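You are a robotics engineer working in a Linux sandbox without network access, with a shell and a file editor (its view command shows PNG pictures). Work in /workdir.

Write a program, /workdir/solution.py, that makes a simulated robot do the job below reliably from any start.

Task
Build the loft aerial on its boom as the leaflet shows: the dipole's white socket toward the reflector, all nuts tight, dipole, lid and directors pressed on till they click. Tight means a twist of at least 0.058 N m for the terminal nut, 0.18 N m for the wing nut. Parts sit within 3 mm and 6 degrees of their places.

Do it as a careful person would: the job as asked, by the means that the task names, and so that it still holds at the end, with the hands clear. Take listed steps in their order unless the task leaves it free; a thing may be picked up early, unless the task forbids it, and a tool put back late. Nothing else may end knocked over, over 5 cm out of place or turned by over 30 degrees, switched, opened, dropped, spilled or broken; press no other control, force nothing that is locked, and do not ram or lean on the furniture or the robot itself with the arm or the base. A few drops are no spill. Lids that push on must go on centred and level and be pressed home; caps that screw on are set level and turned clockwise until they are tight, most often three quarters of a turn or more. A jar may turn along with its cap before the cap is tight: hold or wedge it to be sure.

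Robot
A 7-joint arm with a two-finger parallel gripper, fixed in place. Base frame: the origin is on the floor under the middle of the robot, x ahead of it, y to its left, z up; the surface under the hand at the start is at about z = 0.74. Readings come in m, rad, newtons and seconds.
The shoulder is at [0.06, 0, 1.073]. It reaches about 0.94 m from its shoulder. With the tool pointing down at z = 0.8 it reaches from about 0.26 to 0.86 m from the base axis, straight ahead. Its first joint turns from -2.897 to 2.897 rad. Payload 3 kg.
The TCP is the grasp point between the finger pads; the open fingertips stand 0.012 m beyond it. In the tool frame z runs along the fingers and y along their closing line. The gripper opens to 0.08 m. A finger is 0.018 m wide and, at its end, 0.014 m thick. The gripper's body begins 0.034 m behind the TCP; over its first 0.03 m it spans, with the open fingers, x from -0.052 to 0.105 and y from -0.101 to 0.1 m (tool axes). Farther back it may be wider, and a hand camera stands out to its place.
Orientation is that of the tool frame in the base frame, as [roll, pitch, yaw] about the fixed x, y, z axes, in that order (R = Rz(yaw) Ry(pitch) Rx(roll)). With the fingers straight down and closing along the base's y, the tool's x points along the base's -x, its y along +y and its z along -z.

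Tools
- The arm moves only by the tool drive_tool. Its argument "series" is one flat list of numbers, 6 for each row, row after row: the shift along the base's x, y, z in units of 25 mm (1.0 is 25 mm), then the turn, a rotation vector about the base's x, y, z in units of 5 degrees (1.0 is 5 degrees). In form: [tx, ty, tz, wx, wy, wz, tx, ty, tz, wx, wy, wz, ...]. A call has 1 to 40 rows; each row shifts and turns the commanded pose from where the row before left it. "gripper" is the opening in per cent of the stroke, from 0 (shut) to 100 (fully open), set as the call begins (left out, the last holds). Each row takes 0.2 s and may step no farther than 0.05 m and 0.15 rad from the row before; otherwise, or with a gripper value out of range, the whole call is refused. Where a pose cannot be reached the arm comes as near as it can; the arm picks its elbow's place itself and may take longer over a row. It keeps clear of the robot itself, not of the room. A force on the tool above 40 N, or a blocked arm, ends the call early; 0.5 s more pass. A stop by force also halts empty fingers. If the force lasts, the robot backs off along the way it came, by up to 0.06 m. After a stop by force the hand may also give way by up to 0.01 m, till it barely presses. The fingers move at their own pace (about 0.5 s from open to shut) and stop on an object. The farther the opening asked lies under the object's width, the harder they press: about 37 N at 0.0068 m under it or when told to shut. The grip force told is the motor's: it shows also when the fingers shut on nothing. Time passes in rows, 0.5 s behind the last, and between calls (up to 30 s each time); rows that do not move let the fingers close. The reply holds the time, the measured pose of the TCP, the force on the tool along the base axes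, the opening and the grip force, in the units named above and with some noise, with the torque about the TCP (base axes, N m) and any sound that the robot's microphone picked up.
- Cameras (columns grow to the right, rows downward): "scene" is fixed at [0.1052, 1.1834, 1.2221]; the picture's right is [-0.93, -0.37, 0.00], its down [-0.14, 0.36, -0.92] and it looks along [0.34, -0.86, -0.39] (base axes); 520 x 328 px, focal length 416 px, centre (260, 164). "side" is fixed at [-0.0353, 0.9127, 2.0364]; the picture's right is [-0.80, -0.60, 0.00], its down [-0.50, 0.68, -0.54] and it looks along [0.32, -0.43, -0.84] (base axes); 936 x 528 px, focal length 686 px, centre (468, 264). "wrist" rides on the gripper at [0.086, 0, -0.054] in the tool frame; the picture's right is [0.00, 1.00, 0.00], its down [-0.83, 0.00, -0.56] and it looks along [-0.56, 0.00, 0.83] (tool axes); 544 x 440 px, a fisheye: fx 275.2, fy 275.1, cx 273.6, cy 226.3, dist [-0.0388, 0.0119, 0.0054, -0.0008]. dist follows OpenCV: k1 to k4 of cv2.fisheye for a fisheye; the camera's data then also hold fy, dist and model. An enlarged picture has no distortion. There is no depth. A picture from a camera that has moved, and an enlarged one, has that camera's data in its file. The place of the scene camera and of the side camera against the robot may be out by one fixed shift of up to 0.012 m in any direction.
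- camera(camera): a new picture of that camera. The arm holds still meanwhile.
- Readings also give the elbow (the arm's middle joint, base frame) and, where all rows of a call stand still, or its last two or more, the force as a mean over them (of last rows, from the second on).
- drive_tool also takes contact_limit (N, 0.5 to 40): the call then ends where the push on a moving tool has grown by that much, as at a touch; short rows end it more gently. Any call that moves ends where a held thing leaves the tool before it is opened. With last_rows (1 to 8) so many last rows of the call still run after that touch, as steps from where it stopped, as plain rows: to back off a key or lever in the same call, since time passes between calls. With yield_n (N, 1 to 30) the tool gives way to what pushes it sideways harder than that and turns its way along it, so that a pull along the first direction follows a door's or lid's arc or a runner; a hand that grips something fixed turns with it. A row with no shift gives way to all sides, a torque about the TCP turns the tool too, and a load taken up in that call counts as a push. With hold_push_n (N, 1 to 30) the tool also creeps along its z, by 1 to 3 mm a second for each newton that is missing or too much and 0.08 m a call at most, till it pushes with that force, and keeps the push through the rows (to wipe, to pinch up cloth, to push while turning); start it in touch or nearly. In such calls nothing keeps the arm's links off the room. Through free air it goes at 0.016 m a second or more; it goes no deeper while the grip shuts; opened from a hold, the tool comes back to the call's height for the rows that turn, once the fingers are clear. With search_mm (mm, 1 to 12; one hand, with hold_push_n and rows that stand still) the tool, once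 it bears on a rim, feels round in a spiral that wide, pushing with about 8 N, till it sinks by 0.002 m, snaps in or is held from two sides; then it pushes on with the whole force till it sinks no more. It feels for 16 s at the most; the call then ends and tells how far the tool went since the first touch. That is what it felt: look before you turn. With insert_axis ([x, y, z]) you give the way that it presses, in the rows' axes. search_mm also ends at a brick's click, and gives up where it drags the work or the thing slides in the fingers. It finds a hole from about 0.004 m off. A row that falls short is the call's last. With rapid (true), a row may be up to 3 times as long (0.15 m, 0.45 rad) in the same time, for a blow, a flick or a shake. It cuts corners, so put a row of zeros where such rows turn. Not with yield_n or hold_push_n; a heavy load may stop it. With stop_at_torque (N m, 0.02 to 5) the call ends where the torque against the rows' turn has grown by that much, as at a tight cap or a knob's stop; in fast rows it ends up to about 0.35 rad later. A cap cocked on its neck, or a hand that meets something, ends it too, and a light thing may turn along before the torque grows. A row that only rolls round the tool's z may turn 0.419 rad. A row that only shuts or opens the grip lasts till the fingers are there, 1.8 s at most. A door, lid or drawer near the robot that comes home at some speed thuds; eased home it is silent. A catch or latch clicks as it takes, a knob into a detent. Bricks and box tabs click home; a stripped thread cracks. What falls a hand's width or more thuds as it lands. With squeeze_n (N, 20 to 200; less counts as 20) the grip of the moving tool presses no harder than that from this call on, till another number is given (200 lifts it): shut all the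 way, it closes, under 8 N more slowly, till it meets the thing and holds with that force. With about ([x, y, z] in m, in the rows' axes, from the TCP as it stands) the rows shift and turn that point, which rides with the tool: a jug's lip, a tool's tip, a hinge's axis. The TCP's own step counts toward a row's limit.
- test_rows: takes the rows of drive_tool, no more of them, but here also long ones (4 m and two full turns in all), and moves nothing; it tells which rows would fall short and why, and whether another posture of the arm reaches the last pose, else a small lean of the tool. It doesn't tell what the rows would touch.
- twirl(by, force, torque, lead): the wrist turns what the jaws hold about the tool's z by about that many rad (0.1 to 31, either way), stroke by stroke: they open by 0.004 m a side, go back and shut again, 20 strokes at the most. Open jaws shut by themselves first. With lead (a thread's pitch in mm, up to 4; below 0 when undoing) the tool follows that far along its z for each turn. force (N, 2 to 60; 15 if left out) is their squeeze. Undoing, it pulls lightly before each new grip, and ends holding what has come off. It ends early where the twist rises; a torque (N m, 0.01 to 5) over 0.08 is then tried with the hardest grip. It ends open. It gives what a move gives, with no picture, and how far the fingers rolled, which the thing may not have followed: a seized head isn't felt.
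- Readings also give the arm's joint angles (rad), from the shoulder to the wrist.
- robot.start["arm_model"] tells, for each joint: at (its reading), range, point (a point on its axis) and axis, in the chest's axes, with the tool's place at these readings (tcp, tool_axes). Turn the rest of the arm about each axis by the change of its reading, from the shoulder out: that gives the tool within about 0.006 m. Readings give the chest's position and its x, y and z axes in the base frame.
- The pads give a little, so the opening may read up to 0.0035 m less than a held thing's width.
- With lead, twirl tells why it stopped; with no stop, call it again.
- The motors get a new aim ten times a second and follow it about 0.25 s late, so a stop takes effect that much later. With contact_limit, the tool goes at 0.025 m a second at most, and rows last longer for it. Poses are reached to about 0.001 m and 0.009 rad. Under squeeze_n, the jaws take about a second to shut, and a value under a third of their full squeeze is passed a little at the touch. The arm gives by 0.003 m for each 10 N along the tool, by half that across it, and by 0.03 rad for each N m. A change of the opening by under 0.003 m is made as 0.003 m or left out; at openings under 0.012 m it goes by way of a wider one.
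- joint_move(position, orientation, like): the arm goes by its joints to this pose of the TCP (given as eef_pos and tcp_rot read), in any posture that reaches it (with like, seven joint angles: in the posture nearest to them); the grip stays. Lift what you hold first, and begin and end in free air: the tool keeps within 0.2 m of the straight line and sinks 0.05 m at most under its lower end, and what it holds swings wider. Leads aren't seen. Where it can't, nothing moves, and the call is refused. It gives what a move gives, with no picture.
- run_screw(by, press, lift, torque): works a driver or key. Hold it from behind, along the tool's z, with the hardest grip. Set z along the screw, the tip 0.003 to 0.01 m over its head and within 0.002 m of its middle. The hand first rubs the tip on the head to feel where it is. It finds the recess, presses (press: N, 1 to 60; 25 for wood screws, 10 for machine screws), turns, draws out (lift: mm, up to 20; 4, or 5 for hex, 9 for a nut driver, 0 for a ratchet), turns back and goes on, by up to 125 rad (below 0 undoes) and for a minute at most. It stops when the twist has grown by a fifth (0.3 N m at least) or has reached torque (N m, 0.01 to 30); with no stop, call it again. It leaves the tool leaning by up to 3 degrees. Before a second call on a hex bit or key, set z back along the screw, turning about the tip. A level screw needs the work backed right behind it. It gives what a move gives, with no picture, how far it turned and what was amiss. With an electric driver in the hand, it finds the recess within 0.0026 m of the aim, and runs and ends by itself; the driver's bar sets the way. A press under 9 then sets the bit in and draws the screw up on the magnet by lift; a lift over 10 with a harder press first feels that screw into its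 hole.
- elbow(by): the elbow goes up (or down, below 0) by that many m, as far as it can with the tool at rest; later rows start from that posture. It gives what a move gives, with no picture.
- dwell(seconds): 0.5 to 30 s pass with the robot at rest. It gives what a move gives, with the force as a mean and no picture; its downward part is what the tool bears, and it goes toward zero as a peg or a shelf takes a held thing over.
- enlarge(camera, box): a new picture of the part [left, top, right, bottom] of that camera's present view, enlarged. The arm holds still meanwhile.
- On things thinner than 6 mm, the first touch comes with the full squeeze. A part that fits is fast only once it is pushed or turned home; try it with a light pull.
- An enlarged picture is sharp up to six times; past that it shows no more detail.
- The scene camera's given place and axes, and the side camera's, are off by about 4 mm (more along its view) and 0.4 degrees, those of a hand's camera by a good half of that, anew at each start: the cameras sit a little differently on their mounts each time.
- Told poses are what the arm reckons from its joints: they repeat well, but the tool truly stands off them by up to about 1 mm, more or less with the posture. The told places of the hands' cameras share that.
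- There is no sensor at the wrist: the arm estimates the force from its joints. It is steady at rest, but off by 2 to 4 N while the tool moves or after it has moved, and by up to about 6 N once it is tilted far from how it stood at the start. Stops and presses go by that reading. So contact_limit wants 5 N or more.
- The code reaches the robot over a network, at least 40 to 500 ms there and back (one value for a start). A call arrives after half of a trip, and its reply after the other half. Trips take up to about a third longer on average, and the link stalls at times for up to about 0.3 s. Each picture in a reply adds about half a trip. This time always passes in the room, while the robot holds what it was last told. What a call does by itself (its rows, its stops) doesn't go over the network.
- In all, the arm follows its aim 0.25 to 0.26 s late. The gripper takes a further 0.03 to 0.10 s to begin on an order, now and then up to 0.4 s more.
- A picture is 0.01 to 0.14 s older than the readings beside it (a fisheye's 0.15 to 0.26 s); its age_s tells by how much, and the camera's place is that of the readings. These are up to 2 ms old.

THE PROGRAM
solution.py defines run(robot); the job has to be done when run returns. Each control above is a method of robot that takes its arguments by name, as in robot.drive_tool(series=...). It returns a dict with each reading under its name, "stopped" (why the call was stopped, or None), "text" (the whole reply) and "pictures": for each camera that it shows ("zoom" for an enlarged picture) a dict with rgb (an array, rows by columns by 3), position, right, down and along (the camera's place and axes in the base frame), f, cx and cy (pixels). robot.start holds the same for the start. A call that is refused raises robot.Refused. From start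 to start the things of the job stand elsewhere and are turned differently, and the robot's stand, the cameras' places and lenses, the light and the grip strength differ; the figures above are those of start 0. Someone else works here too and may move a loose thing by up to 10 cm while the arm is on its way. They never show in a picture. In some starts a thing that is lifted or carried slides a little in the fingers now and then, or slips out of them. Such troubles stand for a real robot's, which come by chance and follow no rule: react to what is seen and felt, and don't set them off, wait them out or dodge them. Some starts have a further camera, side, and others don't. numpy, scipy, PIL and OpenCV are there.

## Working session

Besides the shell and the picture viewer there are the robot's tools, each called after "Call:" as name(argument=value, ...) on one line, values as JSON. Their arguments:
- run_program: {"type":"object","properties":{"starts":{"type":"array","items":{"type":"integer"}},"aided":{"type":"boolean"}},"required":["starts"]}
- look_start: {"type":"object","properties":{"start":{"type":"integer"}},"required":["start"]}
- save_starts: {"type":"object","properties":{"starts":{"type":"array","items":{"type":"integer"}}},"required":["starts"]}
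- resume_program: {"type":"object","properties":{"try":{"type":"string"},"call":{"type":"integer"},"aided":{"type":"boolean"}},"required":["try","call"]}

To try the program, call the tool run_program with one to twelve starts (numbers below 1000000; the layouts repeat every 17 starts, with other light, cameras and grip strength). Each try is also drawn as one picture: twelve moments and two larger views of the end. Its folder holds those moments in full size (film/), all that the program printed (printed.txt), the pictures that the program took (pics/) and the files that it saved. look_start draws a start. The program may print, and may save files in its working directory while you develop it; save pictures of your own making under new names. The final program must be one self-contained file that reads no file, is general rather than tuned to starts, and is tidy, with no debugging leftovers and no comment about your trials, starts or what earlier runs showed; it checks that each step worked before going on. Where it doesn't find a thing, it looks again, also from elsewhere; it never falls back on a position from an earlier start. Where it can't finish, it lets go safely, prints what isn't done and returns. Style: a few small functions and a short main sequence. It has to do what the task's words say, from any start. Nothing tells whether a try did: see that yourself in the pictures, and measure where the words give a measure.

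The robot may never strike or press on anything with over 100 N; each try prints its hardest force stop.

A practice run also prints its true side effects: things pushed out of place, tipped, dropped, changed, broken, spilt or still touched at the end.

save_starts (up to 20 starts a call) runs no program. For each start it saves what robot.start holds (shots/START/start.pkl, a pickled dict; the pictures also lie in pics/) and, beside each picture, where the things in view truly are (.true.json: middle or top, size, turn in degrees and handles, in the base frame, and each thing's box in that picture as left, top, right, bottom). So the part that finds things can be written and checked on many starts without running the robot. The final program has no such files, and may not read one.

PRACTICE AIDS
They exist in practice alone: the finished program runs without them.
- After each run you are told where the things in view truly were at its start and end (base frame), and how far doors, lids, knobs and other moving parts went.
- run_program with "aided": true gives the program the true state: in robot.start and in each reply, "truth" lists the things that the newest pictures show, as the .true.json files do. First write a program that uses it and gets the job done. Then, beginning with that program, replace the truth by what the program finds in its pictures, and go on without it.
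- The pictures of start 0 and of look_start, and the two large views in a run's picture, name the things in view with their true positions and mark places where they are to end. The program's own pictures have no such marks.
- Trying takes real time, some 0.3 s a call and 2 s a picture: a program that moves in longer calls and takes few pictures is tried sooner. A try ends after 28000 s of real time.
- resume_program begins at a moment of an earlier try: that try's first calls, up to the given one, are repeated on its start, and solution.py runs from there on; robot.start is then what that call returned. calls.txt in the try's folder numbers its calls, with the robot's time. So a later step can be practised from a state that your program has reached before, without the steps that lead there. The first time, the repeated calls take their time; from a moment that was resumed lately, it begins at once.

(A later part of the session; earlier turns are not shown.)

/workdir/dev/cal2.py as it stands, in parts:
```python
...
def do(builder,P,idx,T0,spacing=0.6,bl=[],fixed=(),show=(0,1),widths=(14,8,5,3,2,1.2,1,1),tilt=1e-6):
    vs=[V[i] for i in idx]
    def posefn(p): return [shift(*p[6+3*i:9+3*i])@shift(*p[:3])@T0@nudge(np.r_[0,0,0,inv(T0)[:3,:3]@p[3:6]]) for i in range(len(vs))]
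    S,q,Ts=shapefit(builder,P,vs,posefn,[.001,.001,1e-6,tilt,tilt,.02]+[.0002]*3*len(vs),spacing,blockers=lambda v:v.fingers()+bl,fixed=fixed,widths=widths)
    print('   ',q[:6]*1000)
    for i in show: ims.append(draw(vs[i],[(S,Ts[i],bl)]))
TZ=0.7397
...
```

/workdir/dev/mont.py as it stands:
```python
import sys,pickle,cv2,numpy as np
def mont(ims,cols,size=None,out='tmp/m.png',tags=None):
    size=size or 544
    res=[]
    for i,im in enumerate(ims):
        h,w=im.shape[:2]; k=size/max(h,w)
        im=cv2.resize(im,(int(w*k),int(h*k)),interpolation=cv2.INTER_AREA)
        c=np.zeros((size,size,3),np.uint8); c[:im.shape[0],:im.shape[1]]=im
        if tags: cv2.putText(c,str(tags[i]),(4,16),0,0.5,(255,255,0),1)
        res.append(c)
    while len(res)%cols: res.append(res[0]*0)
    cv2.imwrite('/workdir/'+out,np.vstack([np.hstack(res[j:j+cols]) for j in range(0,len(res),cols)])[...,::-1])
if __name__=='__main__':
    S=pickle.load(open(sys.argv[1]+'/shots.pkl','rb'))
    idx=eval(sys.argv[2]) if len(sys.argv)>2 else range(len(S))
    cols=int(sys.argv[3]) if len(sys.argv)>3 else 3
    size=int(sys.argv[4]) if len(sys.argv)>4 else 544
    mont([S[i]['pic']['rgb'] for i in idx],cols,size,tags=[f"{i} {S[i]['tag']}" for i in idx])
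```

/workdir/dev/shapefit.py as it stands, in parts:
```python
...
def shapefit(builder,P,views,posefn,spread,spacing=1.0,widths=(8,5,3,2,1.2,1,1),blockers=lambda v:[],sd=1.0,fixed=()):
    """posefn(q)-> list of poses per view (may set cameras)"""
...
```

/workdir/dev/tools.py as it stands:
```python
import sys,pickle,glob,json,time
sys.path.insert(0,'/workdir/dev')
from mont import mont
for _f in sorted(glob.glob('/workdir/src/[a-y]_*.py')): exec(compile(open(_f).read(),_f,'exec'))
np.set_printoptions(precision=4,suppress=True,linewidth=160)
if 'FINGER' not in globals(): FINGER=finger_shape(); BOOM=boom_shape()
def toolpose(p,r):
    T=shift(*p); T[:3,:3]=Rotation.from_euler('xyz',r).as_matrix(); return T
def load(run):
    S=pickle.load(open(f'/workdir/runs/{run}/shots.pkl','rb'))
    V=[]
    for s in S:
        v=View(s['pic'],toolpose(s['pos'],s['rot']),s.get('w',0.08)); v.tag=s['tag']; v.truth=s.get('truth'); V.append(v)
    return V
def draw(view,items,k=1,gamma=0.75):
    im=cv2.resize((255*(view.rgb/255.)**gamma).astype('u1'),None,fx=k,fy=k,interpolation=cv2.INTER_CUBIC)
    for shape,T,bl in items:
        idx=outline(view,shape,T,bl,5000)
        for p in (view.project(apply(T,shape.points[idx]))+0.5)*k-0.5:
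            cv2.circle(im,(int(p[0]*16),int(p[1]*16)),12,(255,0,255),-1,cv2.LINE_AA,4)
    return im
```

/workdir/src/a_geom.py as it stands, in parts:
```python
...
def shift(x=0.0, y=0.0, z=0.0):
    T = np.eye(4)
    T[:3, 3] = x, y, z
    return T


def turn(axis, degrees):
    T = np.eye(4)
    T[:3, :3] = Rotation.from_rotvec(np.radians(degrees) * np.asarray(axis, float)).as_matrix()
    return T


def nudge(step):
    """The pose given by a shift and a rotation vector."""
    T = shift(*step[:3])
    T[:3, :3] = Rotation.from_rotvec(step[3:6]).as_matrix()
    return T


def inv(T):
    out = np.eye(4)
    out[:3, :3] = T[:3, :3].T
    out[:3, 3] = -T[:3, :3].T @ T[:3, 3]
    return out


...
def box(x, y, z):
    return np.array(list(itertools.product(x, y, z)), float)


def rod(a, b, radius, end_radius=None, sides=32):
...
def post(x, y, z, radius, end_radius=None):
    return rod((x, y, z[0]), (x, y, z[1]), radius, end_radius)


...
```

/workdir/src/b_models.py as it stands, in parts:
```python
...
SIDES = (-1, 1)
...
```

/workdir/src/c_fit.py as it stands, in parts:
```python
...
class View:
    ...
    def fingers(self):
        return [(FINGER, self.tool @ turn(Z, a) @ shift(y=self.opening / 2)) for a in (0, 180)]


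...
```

View /workdir/tmp/m.png

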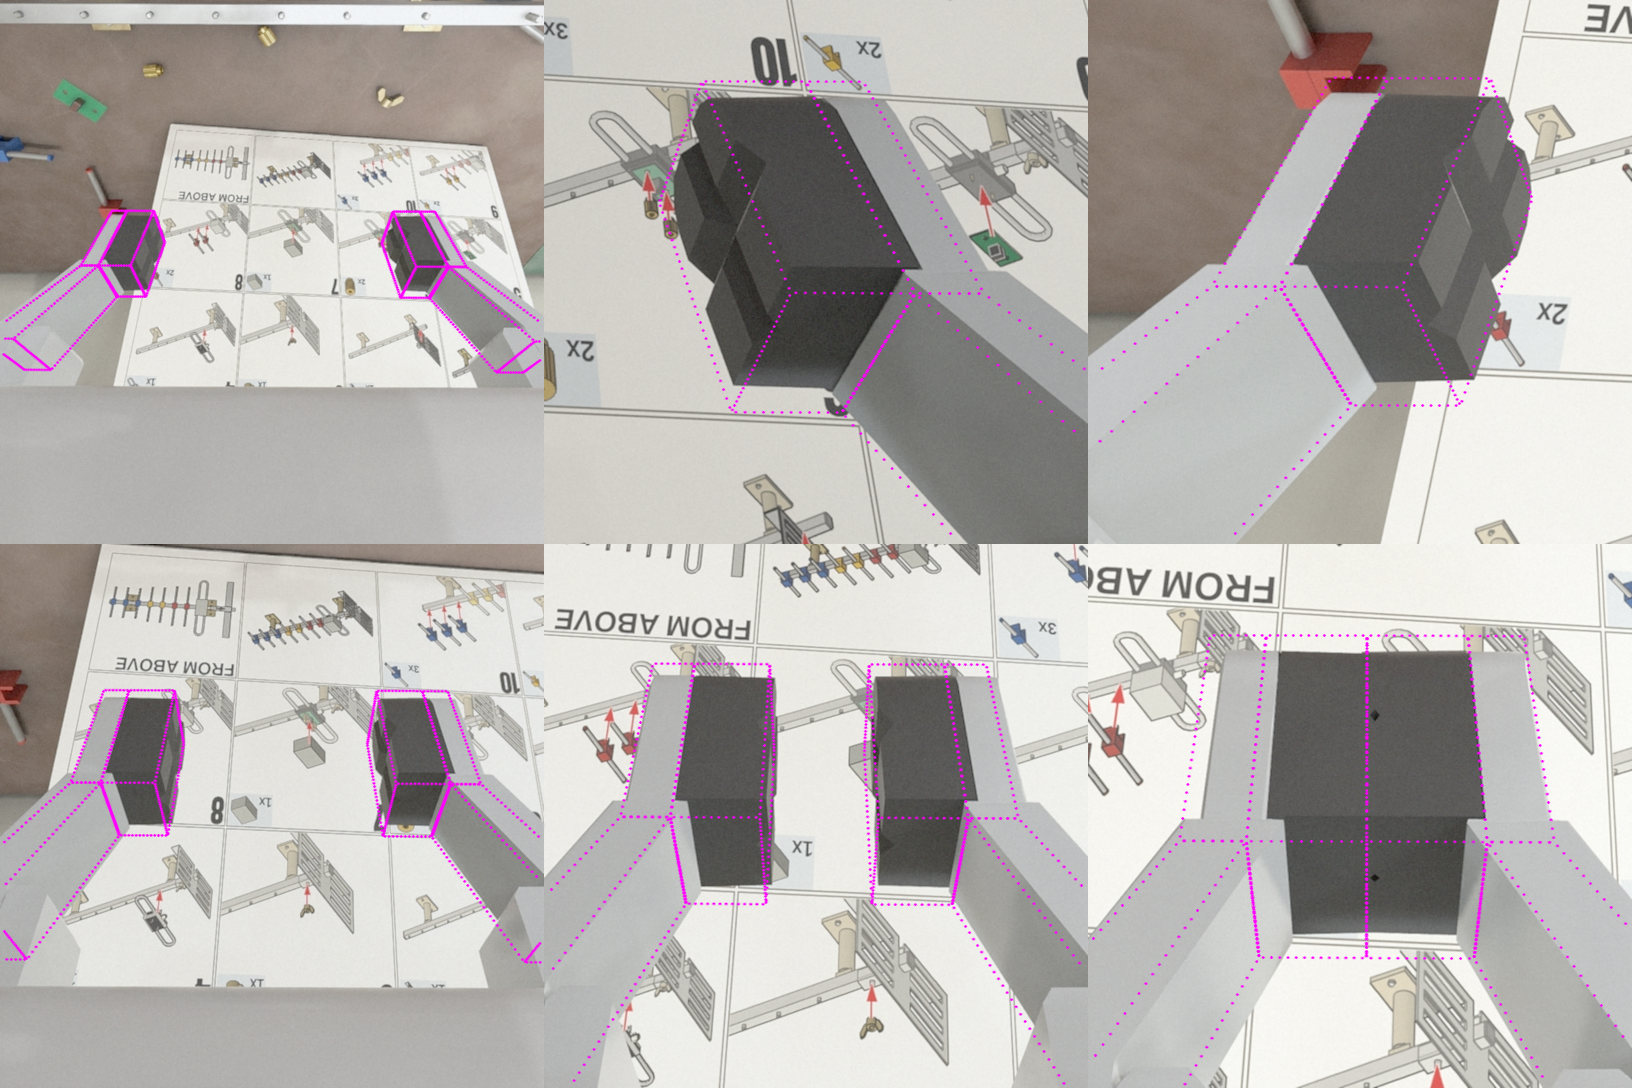

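```bash
cd /workdir && cat > dev/fing1.py <<'E'
exec(open('/workdir/dev/shapefit.py').read())
V=load('005_start0'); C=nudge(pickle.load(open('tmp/cal_0.pkl','rb'))[4:10])
for v in V: v.camera=v.told@C
vs=[];Ts=[]
for i,w in zip(range(16,22),(80,80,80,40,11.9,0)):
    V[i].opening=w/1000
    for s,T in V[i].fingers(): vs.append(V[i]); Ts.append(T)
def fing(hx,z0,z1,t,t2,y0,ux,uy0,uy1):
    return [("black", box((-hx, hx), (y0, t), (z0, z1))),("grey", box((-hx, hx), (t, t2), (z0, z1))),
            ("grey", np.vstack([box((-hx, hx), (t, t2), (z0,)), box((-ux, ux), (uy0, uy1), (-25,))]))]
def posefn(p): return [v.tool@shift(0,p[0],0)@inv(v.tool)@T for v,T in zip(vs,Ts)]
S,q,P=shapefit(fing,dict(hx=8.8,z0=-3.5,z1=9.5,t=9,t2=14,y0=0.3,ux=10,uy0=19,uy1=26),vs,posefn,[.001],0.7,widths=(8,5,3,2,1.2,1,1),sd=2)
print(q*1000)
ims=[draw(vs[i],[(S,P[i],[]),(S,P[i+1],[])],gamma=0.6) for i in range(0,12,2)]
mont(ims,3,544)
E
python3 dev/fing1.py; cat dev/cal1.py
```

```text
hx=9.44±0.02  z0=-5.46±0.01  z1=9.77±0.02  t=8.25±0.01  t2=14.18±0.02  y0=-0.07±0.01  ux=9.82±0.05  uy0=19.25±0.05  uy1=31.97±0.09 | share 0.52
[0.6644]
exec(open('/workdir/dev/shapefit.py').read())
V=load('005_start0')[:16]; V4=load('004_start0'); V+=V4[2:7]
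B0=shift(0.4194,0.4655,0.82)@turn(Z,-90)
f0=[v.f for v in V]
def boom(x0,x1,w,h,cap,cw,sr,sh,pr,ph,fa,fb,fx,fy,fz,ft,lr,d0,p0,ps):
    s=[("metal", box((x0+cap, x1-cap), (-w, w), (-h, 0))), ("metal", post(0, 0, (-1, sh-0.7), sr)),("metal", post(0, 0, (sh-0.7,sh), sr,sr-0.7))]
    s += [("black", box(x, (-w-cw, w+cw), (-h-cw, cw))) for x in ((x0, x0+cap), (x1-cap, x1))]
    s += [("metal", post(x, 0, (-1, ph), pr)) for x in [d0]+[p0+ps*i for i in range(7)]]
    for x in (fa, fb):
        s += [("brass", box((x - fx, x + fx), (-fy, fy), (fz, fz+ft))), ("brass", post(x, 0, (-79, -17), lr))]
    return s
P=dict(x0=-61,x1=457.5,w=7.5,h=15,cap=2.5,cw=0.1,sr=3,sh=10,pr=2.4,ph=4,fa=40,fb=364,fx=20,fy=35,fz=-80,ft=3,lr=11,d0=80,p0=140,ps=50)
def posefn(p):
    B=B0@nudge(np.r_[p[:3],0,0,p[3]]); C=nudge(p[4:10])
    for v,f in zip(V,f0): v.camera=v.told@C; v.f=f*(1+p[10])
    return [shift(*p[11+3*i:14+3*i])@B for i in range(len(V))]
for fs in (0.02,1e-6):
    S,q,Ts=shapefit(boom,P,V,posefn,[.003,.003,.003,.01,.003,.003,.005,.005,.005,.005,fs]+[.0003]*3*len(V),spacing=1.0,blockers=lambda v:v.fingers())
    print(q[:11]*1000); print(q[11:].reshape(-1,3).T*1000)
    pickle.dump(q,open(f'tmp/cal_{int(fs>0.01)}.pkl','wb'))
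```

View /workdir/tmp/m.png

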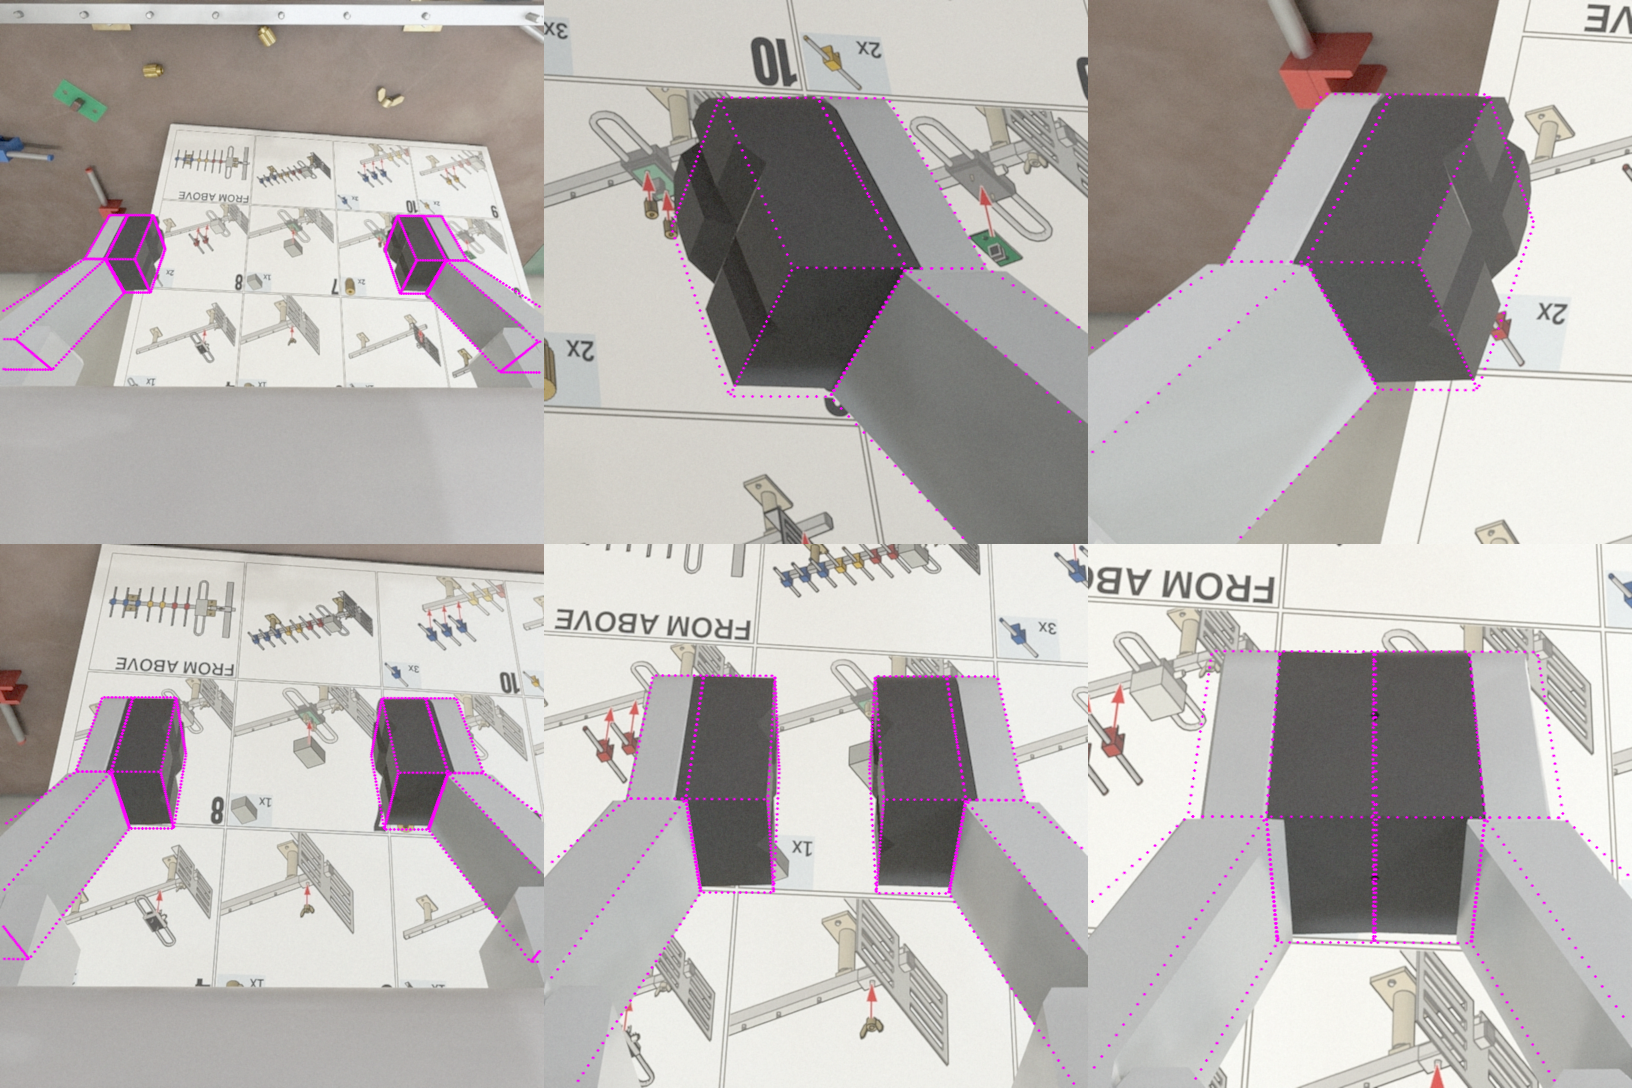

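```bash
cd /workdir && python3 dev/mont.py runs/004_start0 "[0,1,3,4,8,9,11,16,19,22,25,14]" 4 440; python3 -c "
import pickle,numpy as np
s=pickle.load(open('shots/0/start.pkl','rb')); np.set_printoptions(precision=3,suppress=True)
for k,v in s['arm_model'].items(): print(k,np.array(v) if not isinstance(v,str) else v)
"
```

```text
at [-0.13  -0.426 -0.272  2.615 -0.138  0.942 -0.298]
range [[-2.862  2.862]
 [-1.728  1.728]
 [-2.862  2.862]
 [ 0.105  3.037]
 [-2.862  2.862]
 [-0.576  3.124]
 [-3.648  2.077]]
point [[ 0.06   0.     0.   ]
 [ 0.06   0.     0.   ]
 [-0.07   0.017  0.288]
 [-0.001 -0.014  0.321]
 [ 0.339 -0.131  0.161]
 [ 0.339 -0.131  0.161]
 [ 0.423 -0.156  0.054]]
axis [[ 0.     0.     1.   ]
 [ 0.13   0.992  0.   ]
 [-0.41   0.054  0.911]
 [ 0.368  0.923  0.111]
 [ 0.774 -0.237 -0.587]
 [ 0.293  0.956  0.   ]
 [ 0.001  0.    -1.   ]]
slides [False False False False False False False]
tcp [ 0.423 -0.156 -0.046]
tool_axes [[-1.     0.    -0.001]
 [ 0.     1.     0.   ]
 [ 0.001  0.    -1.   ]]
```

View /workdir/tmp/m.png

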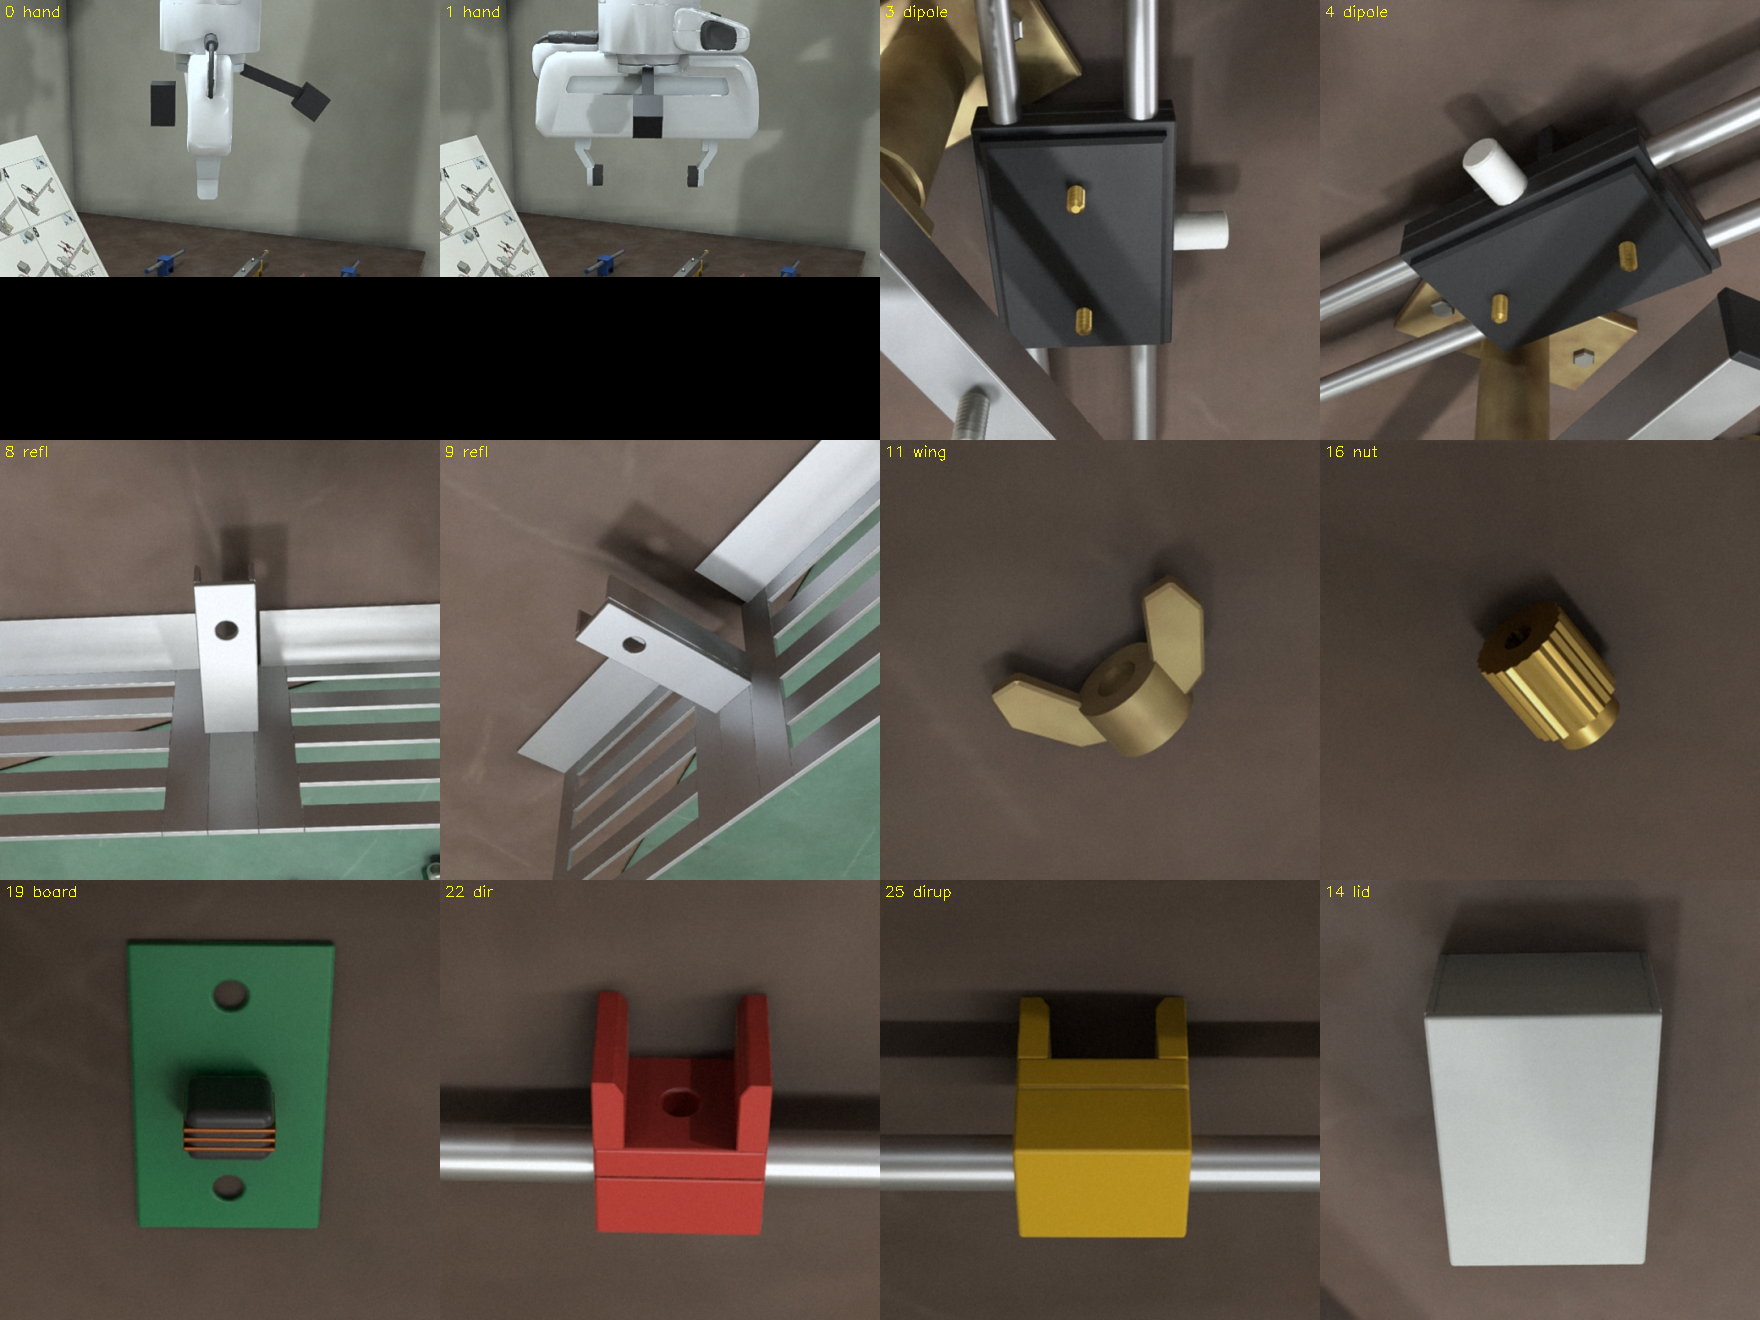

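```bash
cd /workdir && cat > dev/cal4.py <<'E'
src=open('/workdir/dev/cal2.py').read().split('def director')[0]
exec(src)
def board(hx,hy,t,cx,cy,ch,hr,hp): return [("green", box((-hx, hx), (-hy, hy), (0, t))), ("black", box((-cx, cx), (-cy, cy), (1, ch)))]+[("dark", post(0, hp * s, (t-.1, t+.05), hr)) for s in SIDES]
do(board,dict(hx=16,hy=28,t=1.6,cx=7,cy=5,ch=13.5,hr=3,hp=19),[18,19,20],shift(0.544,0.032,TZ)@turn(Z,-45),show=(1,2),widths=(8,5,3,2,1.2,1,1))
def dipole(hx,hy,h,ix,iy,ih,sx,sz,sr,lx,ly,sp,sr2,sh,rx,rz,rr,ry):
    solids = [("black", box((-hx, hx), (-hy, hy), (0, h))), ("black", box((-ix, ix), (-iy, iy), (5, ih))),
              ("white", rod((-20, 0, sz), (-sx, 0, sz), sr))]
    solids += [("black", box((-lx, lx), (8 * s, ly * s), (-12, 1))) for s in SIDES]
    solids += [("brass", post(0, sp * s, (10, sh), sr2)) for s in SIDES]
    solids += [("metal", rod((rx * s, -ry, rz), (rx * s, ry, rz), rr)) for s in SIDES]
    return solids
P=dict(hx=24,hy=35,h=12,ix=21.7,iy=32.7,ih=14.7,sx=37.5,sz=7,sr=5,lx=20,ly=11,sp=19,sr2=2,sh=23.5,rx=16,rz=8,rr=4,ry=102)
do(dipole,P,[2,3,4,5,6],shift(0.399,0.481,TZ+0.012)@turn(Z,-28)@shift(0.007),bl=[(BOOM,B)],show=(0,1,2),widths=(5,3,2,1.2,1,1))
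def refl(x1,w,t,hr,wi,sd,px,pt,top,fx,fy,ft,b,cy):
    solids = [("metal", box((px, x1), (-w, w), (0, t))), ("dark", post(0, 0, (t-.1, t+.05), hr))]
    solids += [("dark", box((px, x1), (wi * s, w * s), (sd, 1))) for s in SIDES]
    solids += [("dark", box((px-pt, px), (-120, 120), (top-b-k*(90-b)/4, top-k*(90-b)/4))) for k in range(2)]
    solids += [("dark", box((px-pt, px), (s*12, s*120), (top-b-k*(90-b)/4, top-k*(90-b)/4))) for k in range(2,5) for s in SIDES]
    solids += [("dark", box((px-pt-.01, px+.01), (s*9, s*cy), (top-90, top))) for s in SIDES]
    solids += [("metal", box((px-pt, fx), (fy * s, 120 * s), (top-90, top-90+ft))) for s in SIDES]
    return solids
P=dict(x1=17,w=9.5,t=1.5,hr=4,wi=8,sd=-10,px=-42,pt=1.5,top=51,fx=-16.5,fy=12,ft=1.5,b=10,cy=22)
do(refl,P,[7,8,9],shift(0.462,0.713,TZ+0.039)@turn(Z,-107)@shift(0.0135),show=(0,1,2),widths=(5,3,2,1.2,1))
mont(ims,4,480)
E
python3 dev/cal4.py
```

```text
hx=15.98±0.01  hy=28.02±0.02  t=0.08±0.04  cx=6.59±0.03  cy=4.87±0.02  ch=11.18±0.07  hr=2.84±0.02  hp=19.07±0.03 | share 0.91
    [-1.0464  0.6909  0.     -0.      0.     -0.8567]
hx=23.79±0.03  hy=34.80±0.04  h=11.88±0.11  ix=21.73±0.03  iy=32.77±0.04  ih=14.98±0.10  sx=37.90±0.08  sz=6.90±0.14  sr=4.94±0.05  lx=20.00±0.48  ly=9.72±0.28  sp=19.12±0.07  sr2=0.91±0.04  sh=23.84±0.19  rx=15.00±0.03  rz=8.72±0.11  rr=2.24±0.02  ry=100.83±0.33 | share 0.83
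    [-0.8552  1.0347  0.     -0.      0.      0.9458]
x1=16.82±0.19  w=9.66±0.05  t=2.12±0.18  hr=3.90±0.14  wi=7.85±0.14  sd=-12.65±0.30  px=-42.76±0.19  pt=1.92±0.04  top=50.28±0.15  fx=-17.40±0.19  fy=12.15±0.12  ft=0.33±0.15  b=9.63±0.05  cy=22.22±0.06 | share 0.8
    [-1.1934  1.4368  0.     -0.      0.     -4.4613]
```

View /workdir/tmp/m.png

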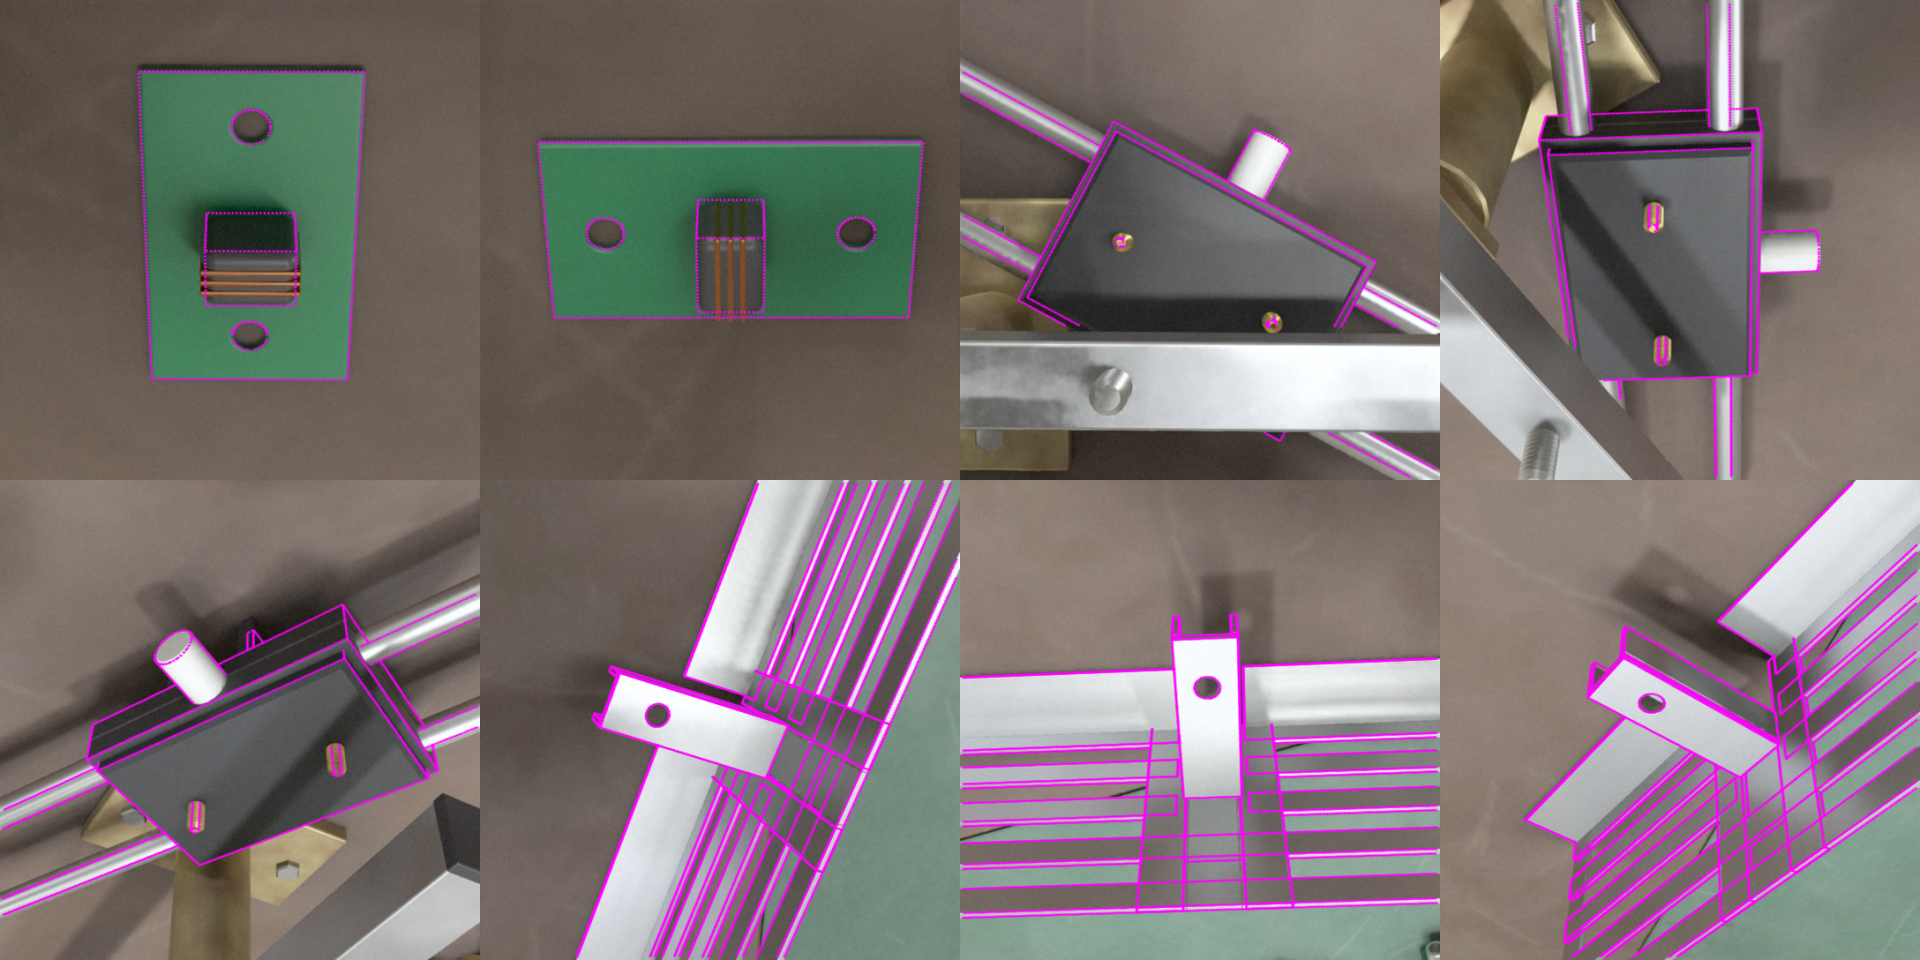

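```bash
cd /workdir && python3 -c "
import sys; sys.path.insert(0,'dev')
from mont import *
ims=[pickle.load(open(f'shots/{i}/start.pkl','rb'))['pictures']['wrist']['rgb'] for i in range(17)]
rows=[np.hstack([cv2.resize(im,(320,259),interpolation=cv2.INTER_AREA) for im in (ims+[ims[0]*0])[r:r+6]]) for r in (0,6,12)]
cv2.imwrite('tmp/m.png',np.vstack(rows)[...,::-1])
"
```

```text
(no output)
```

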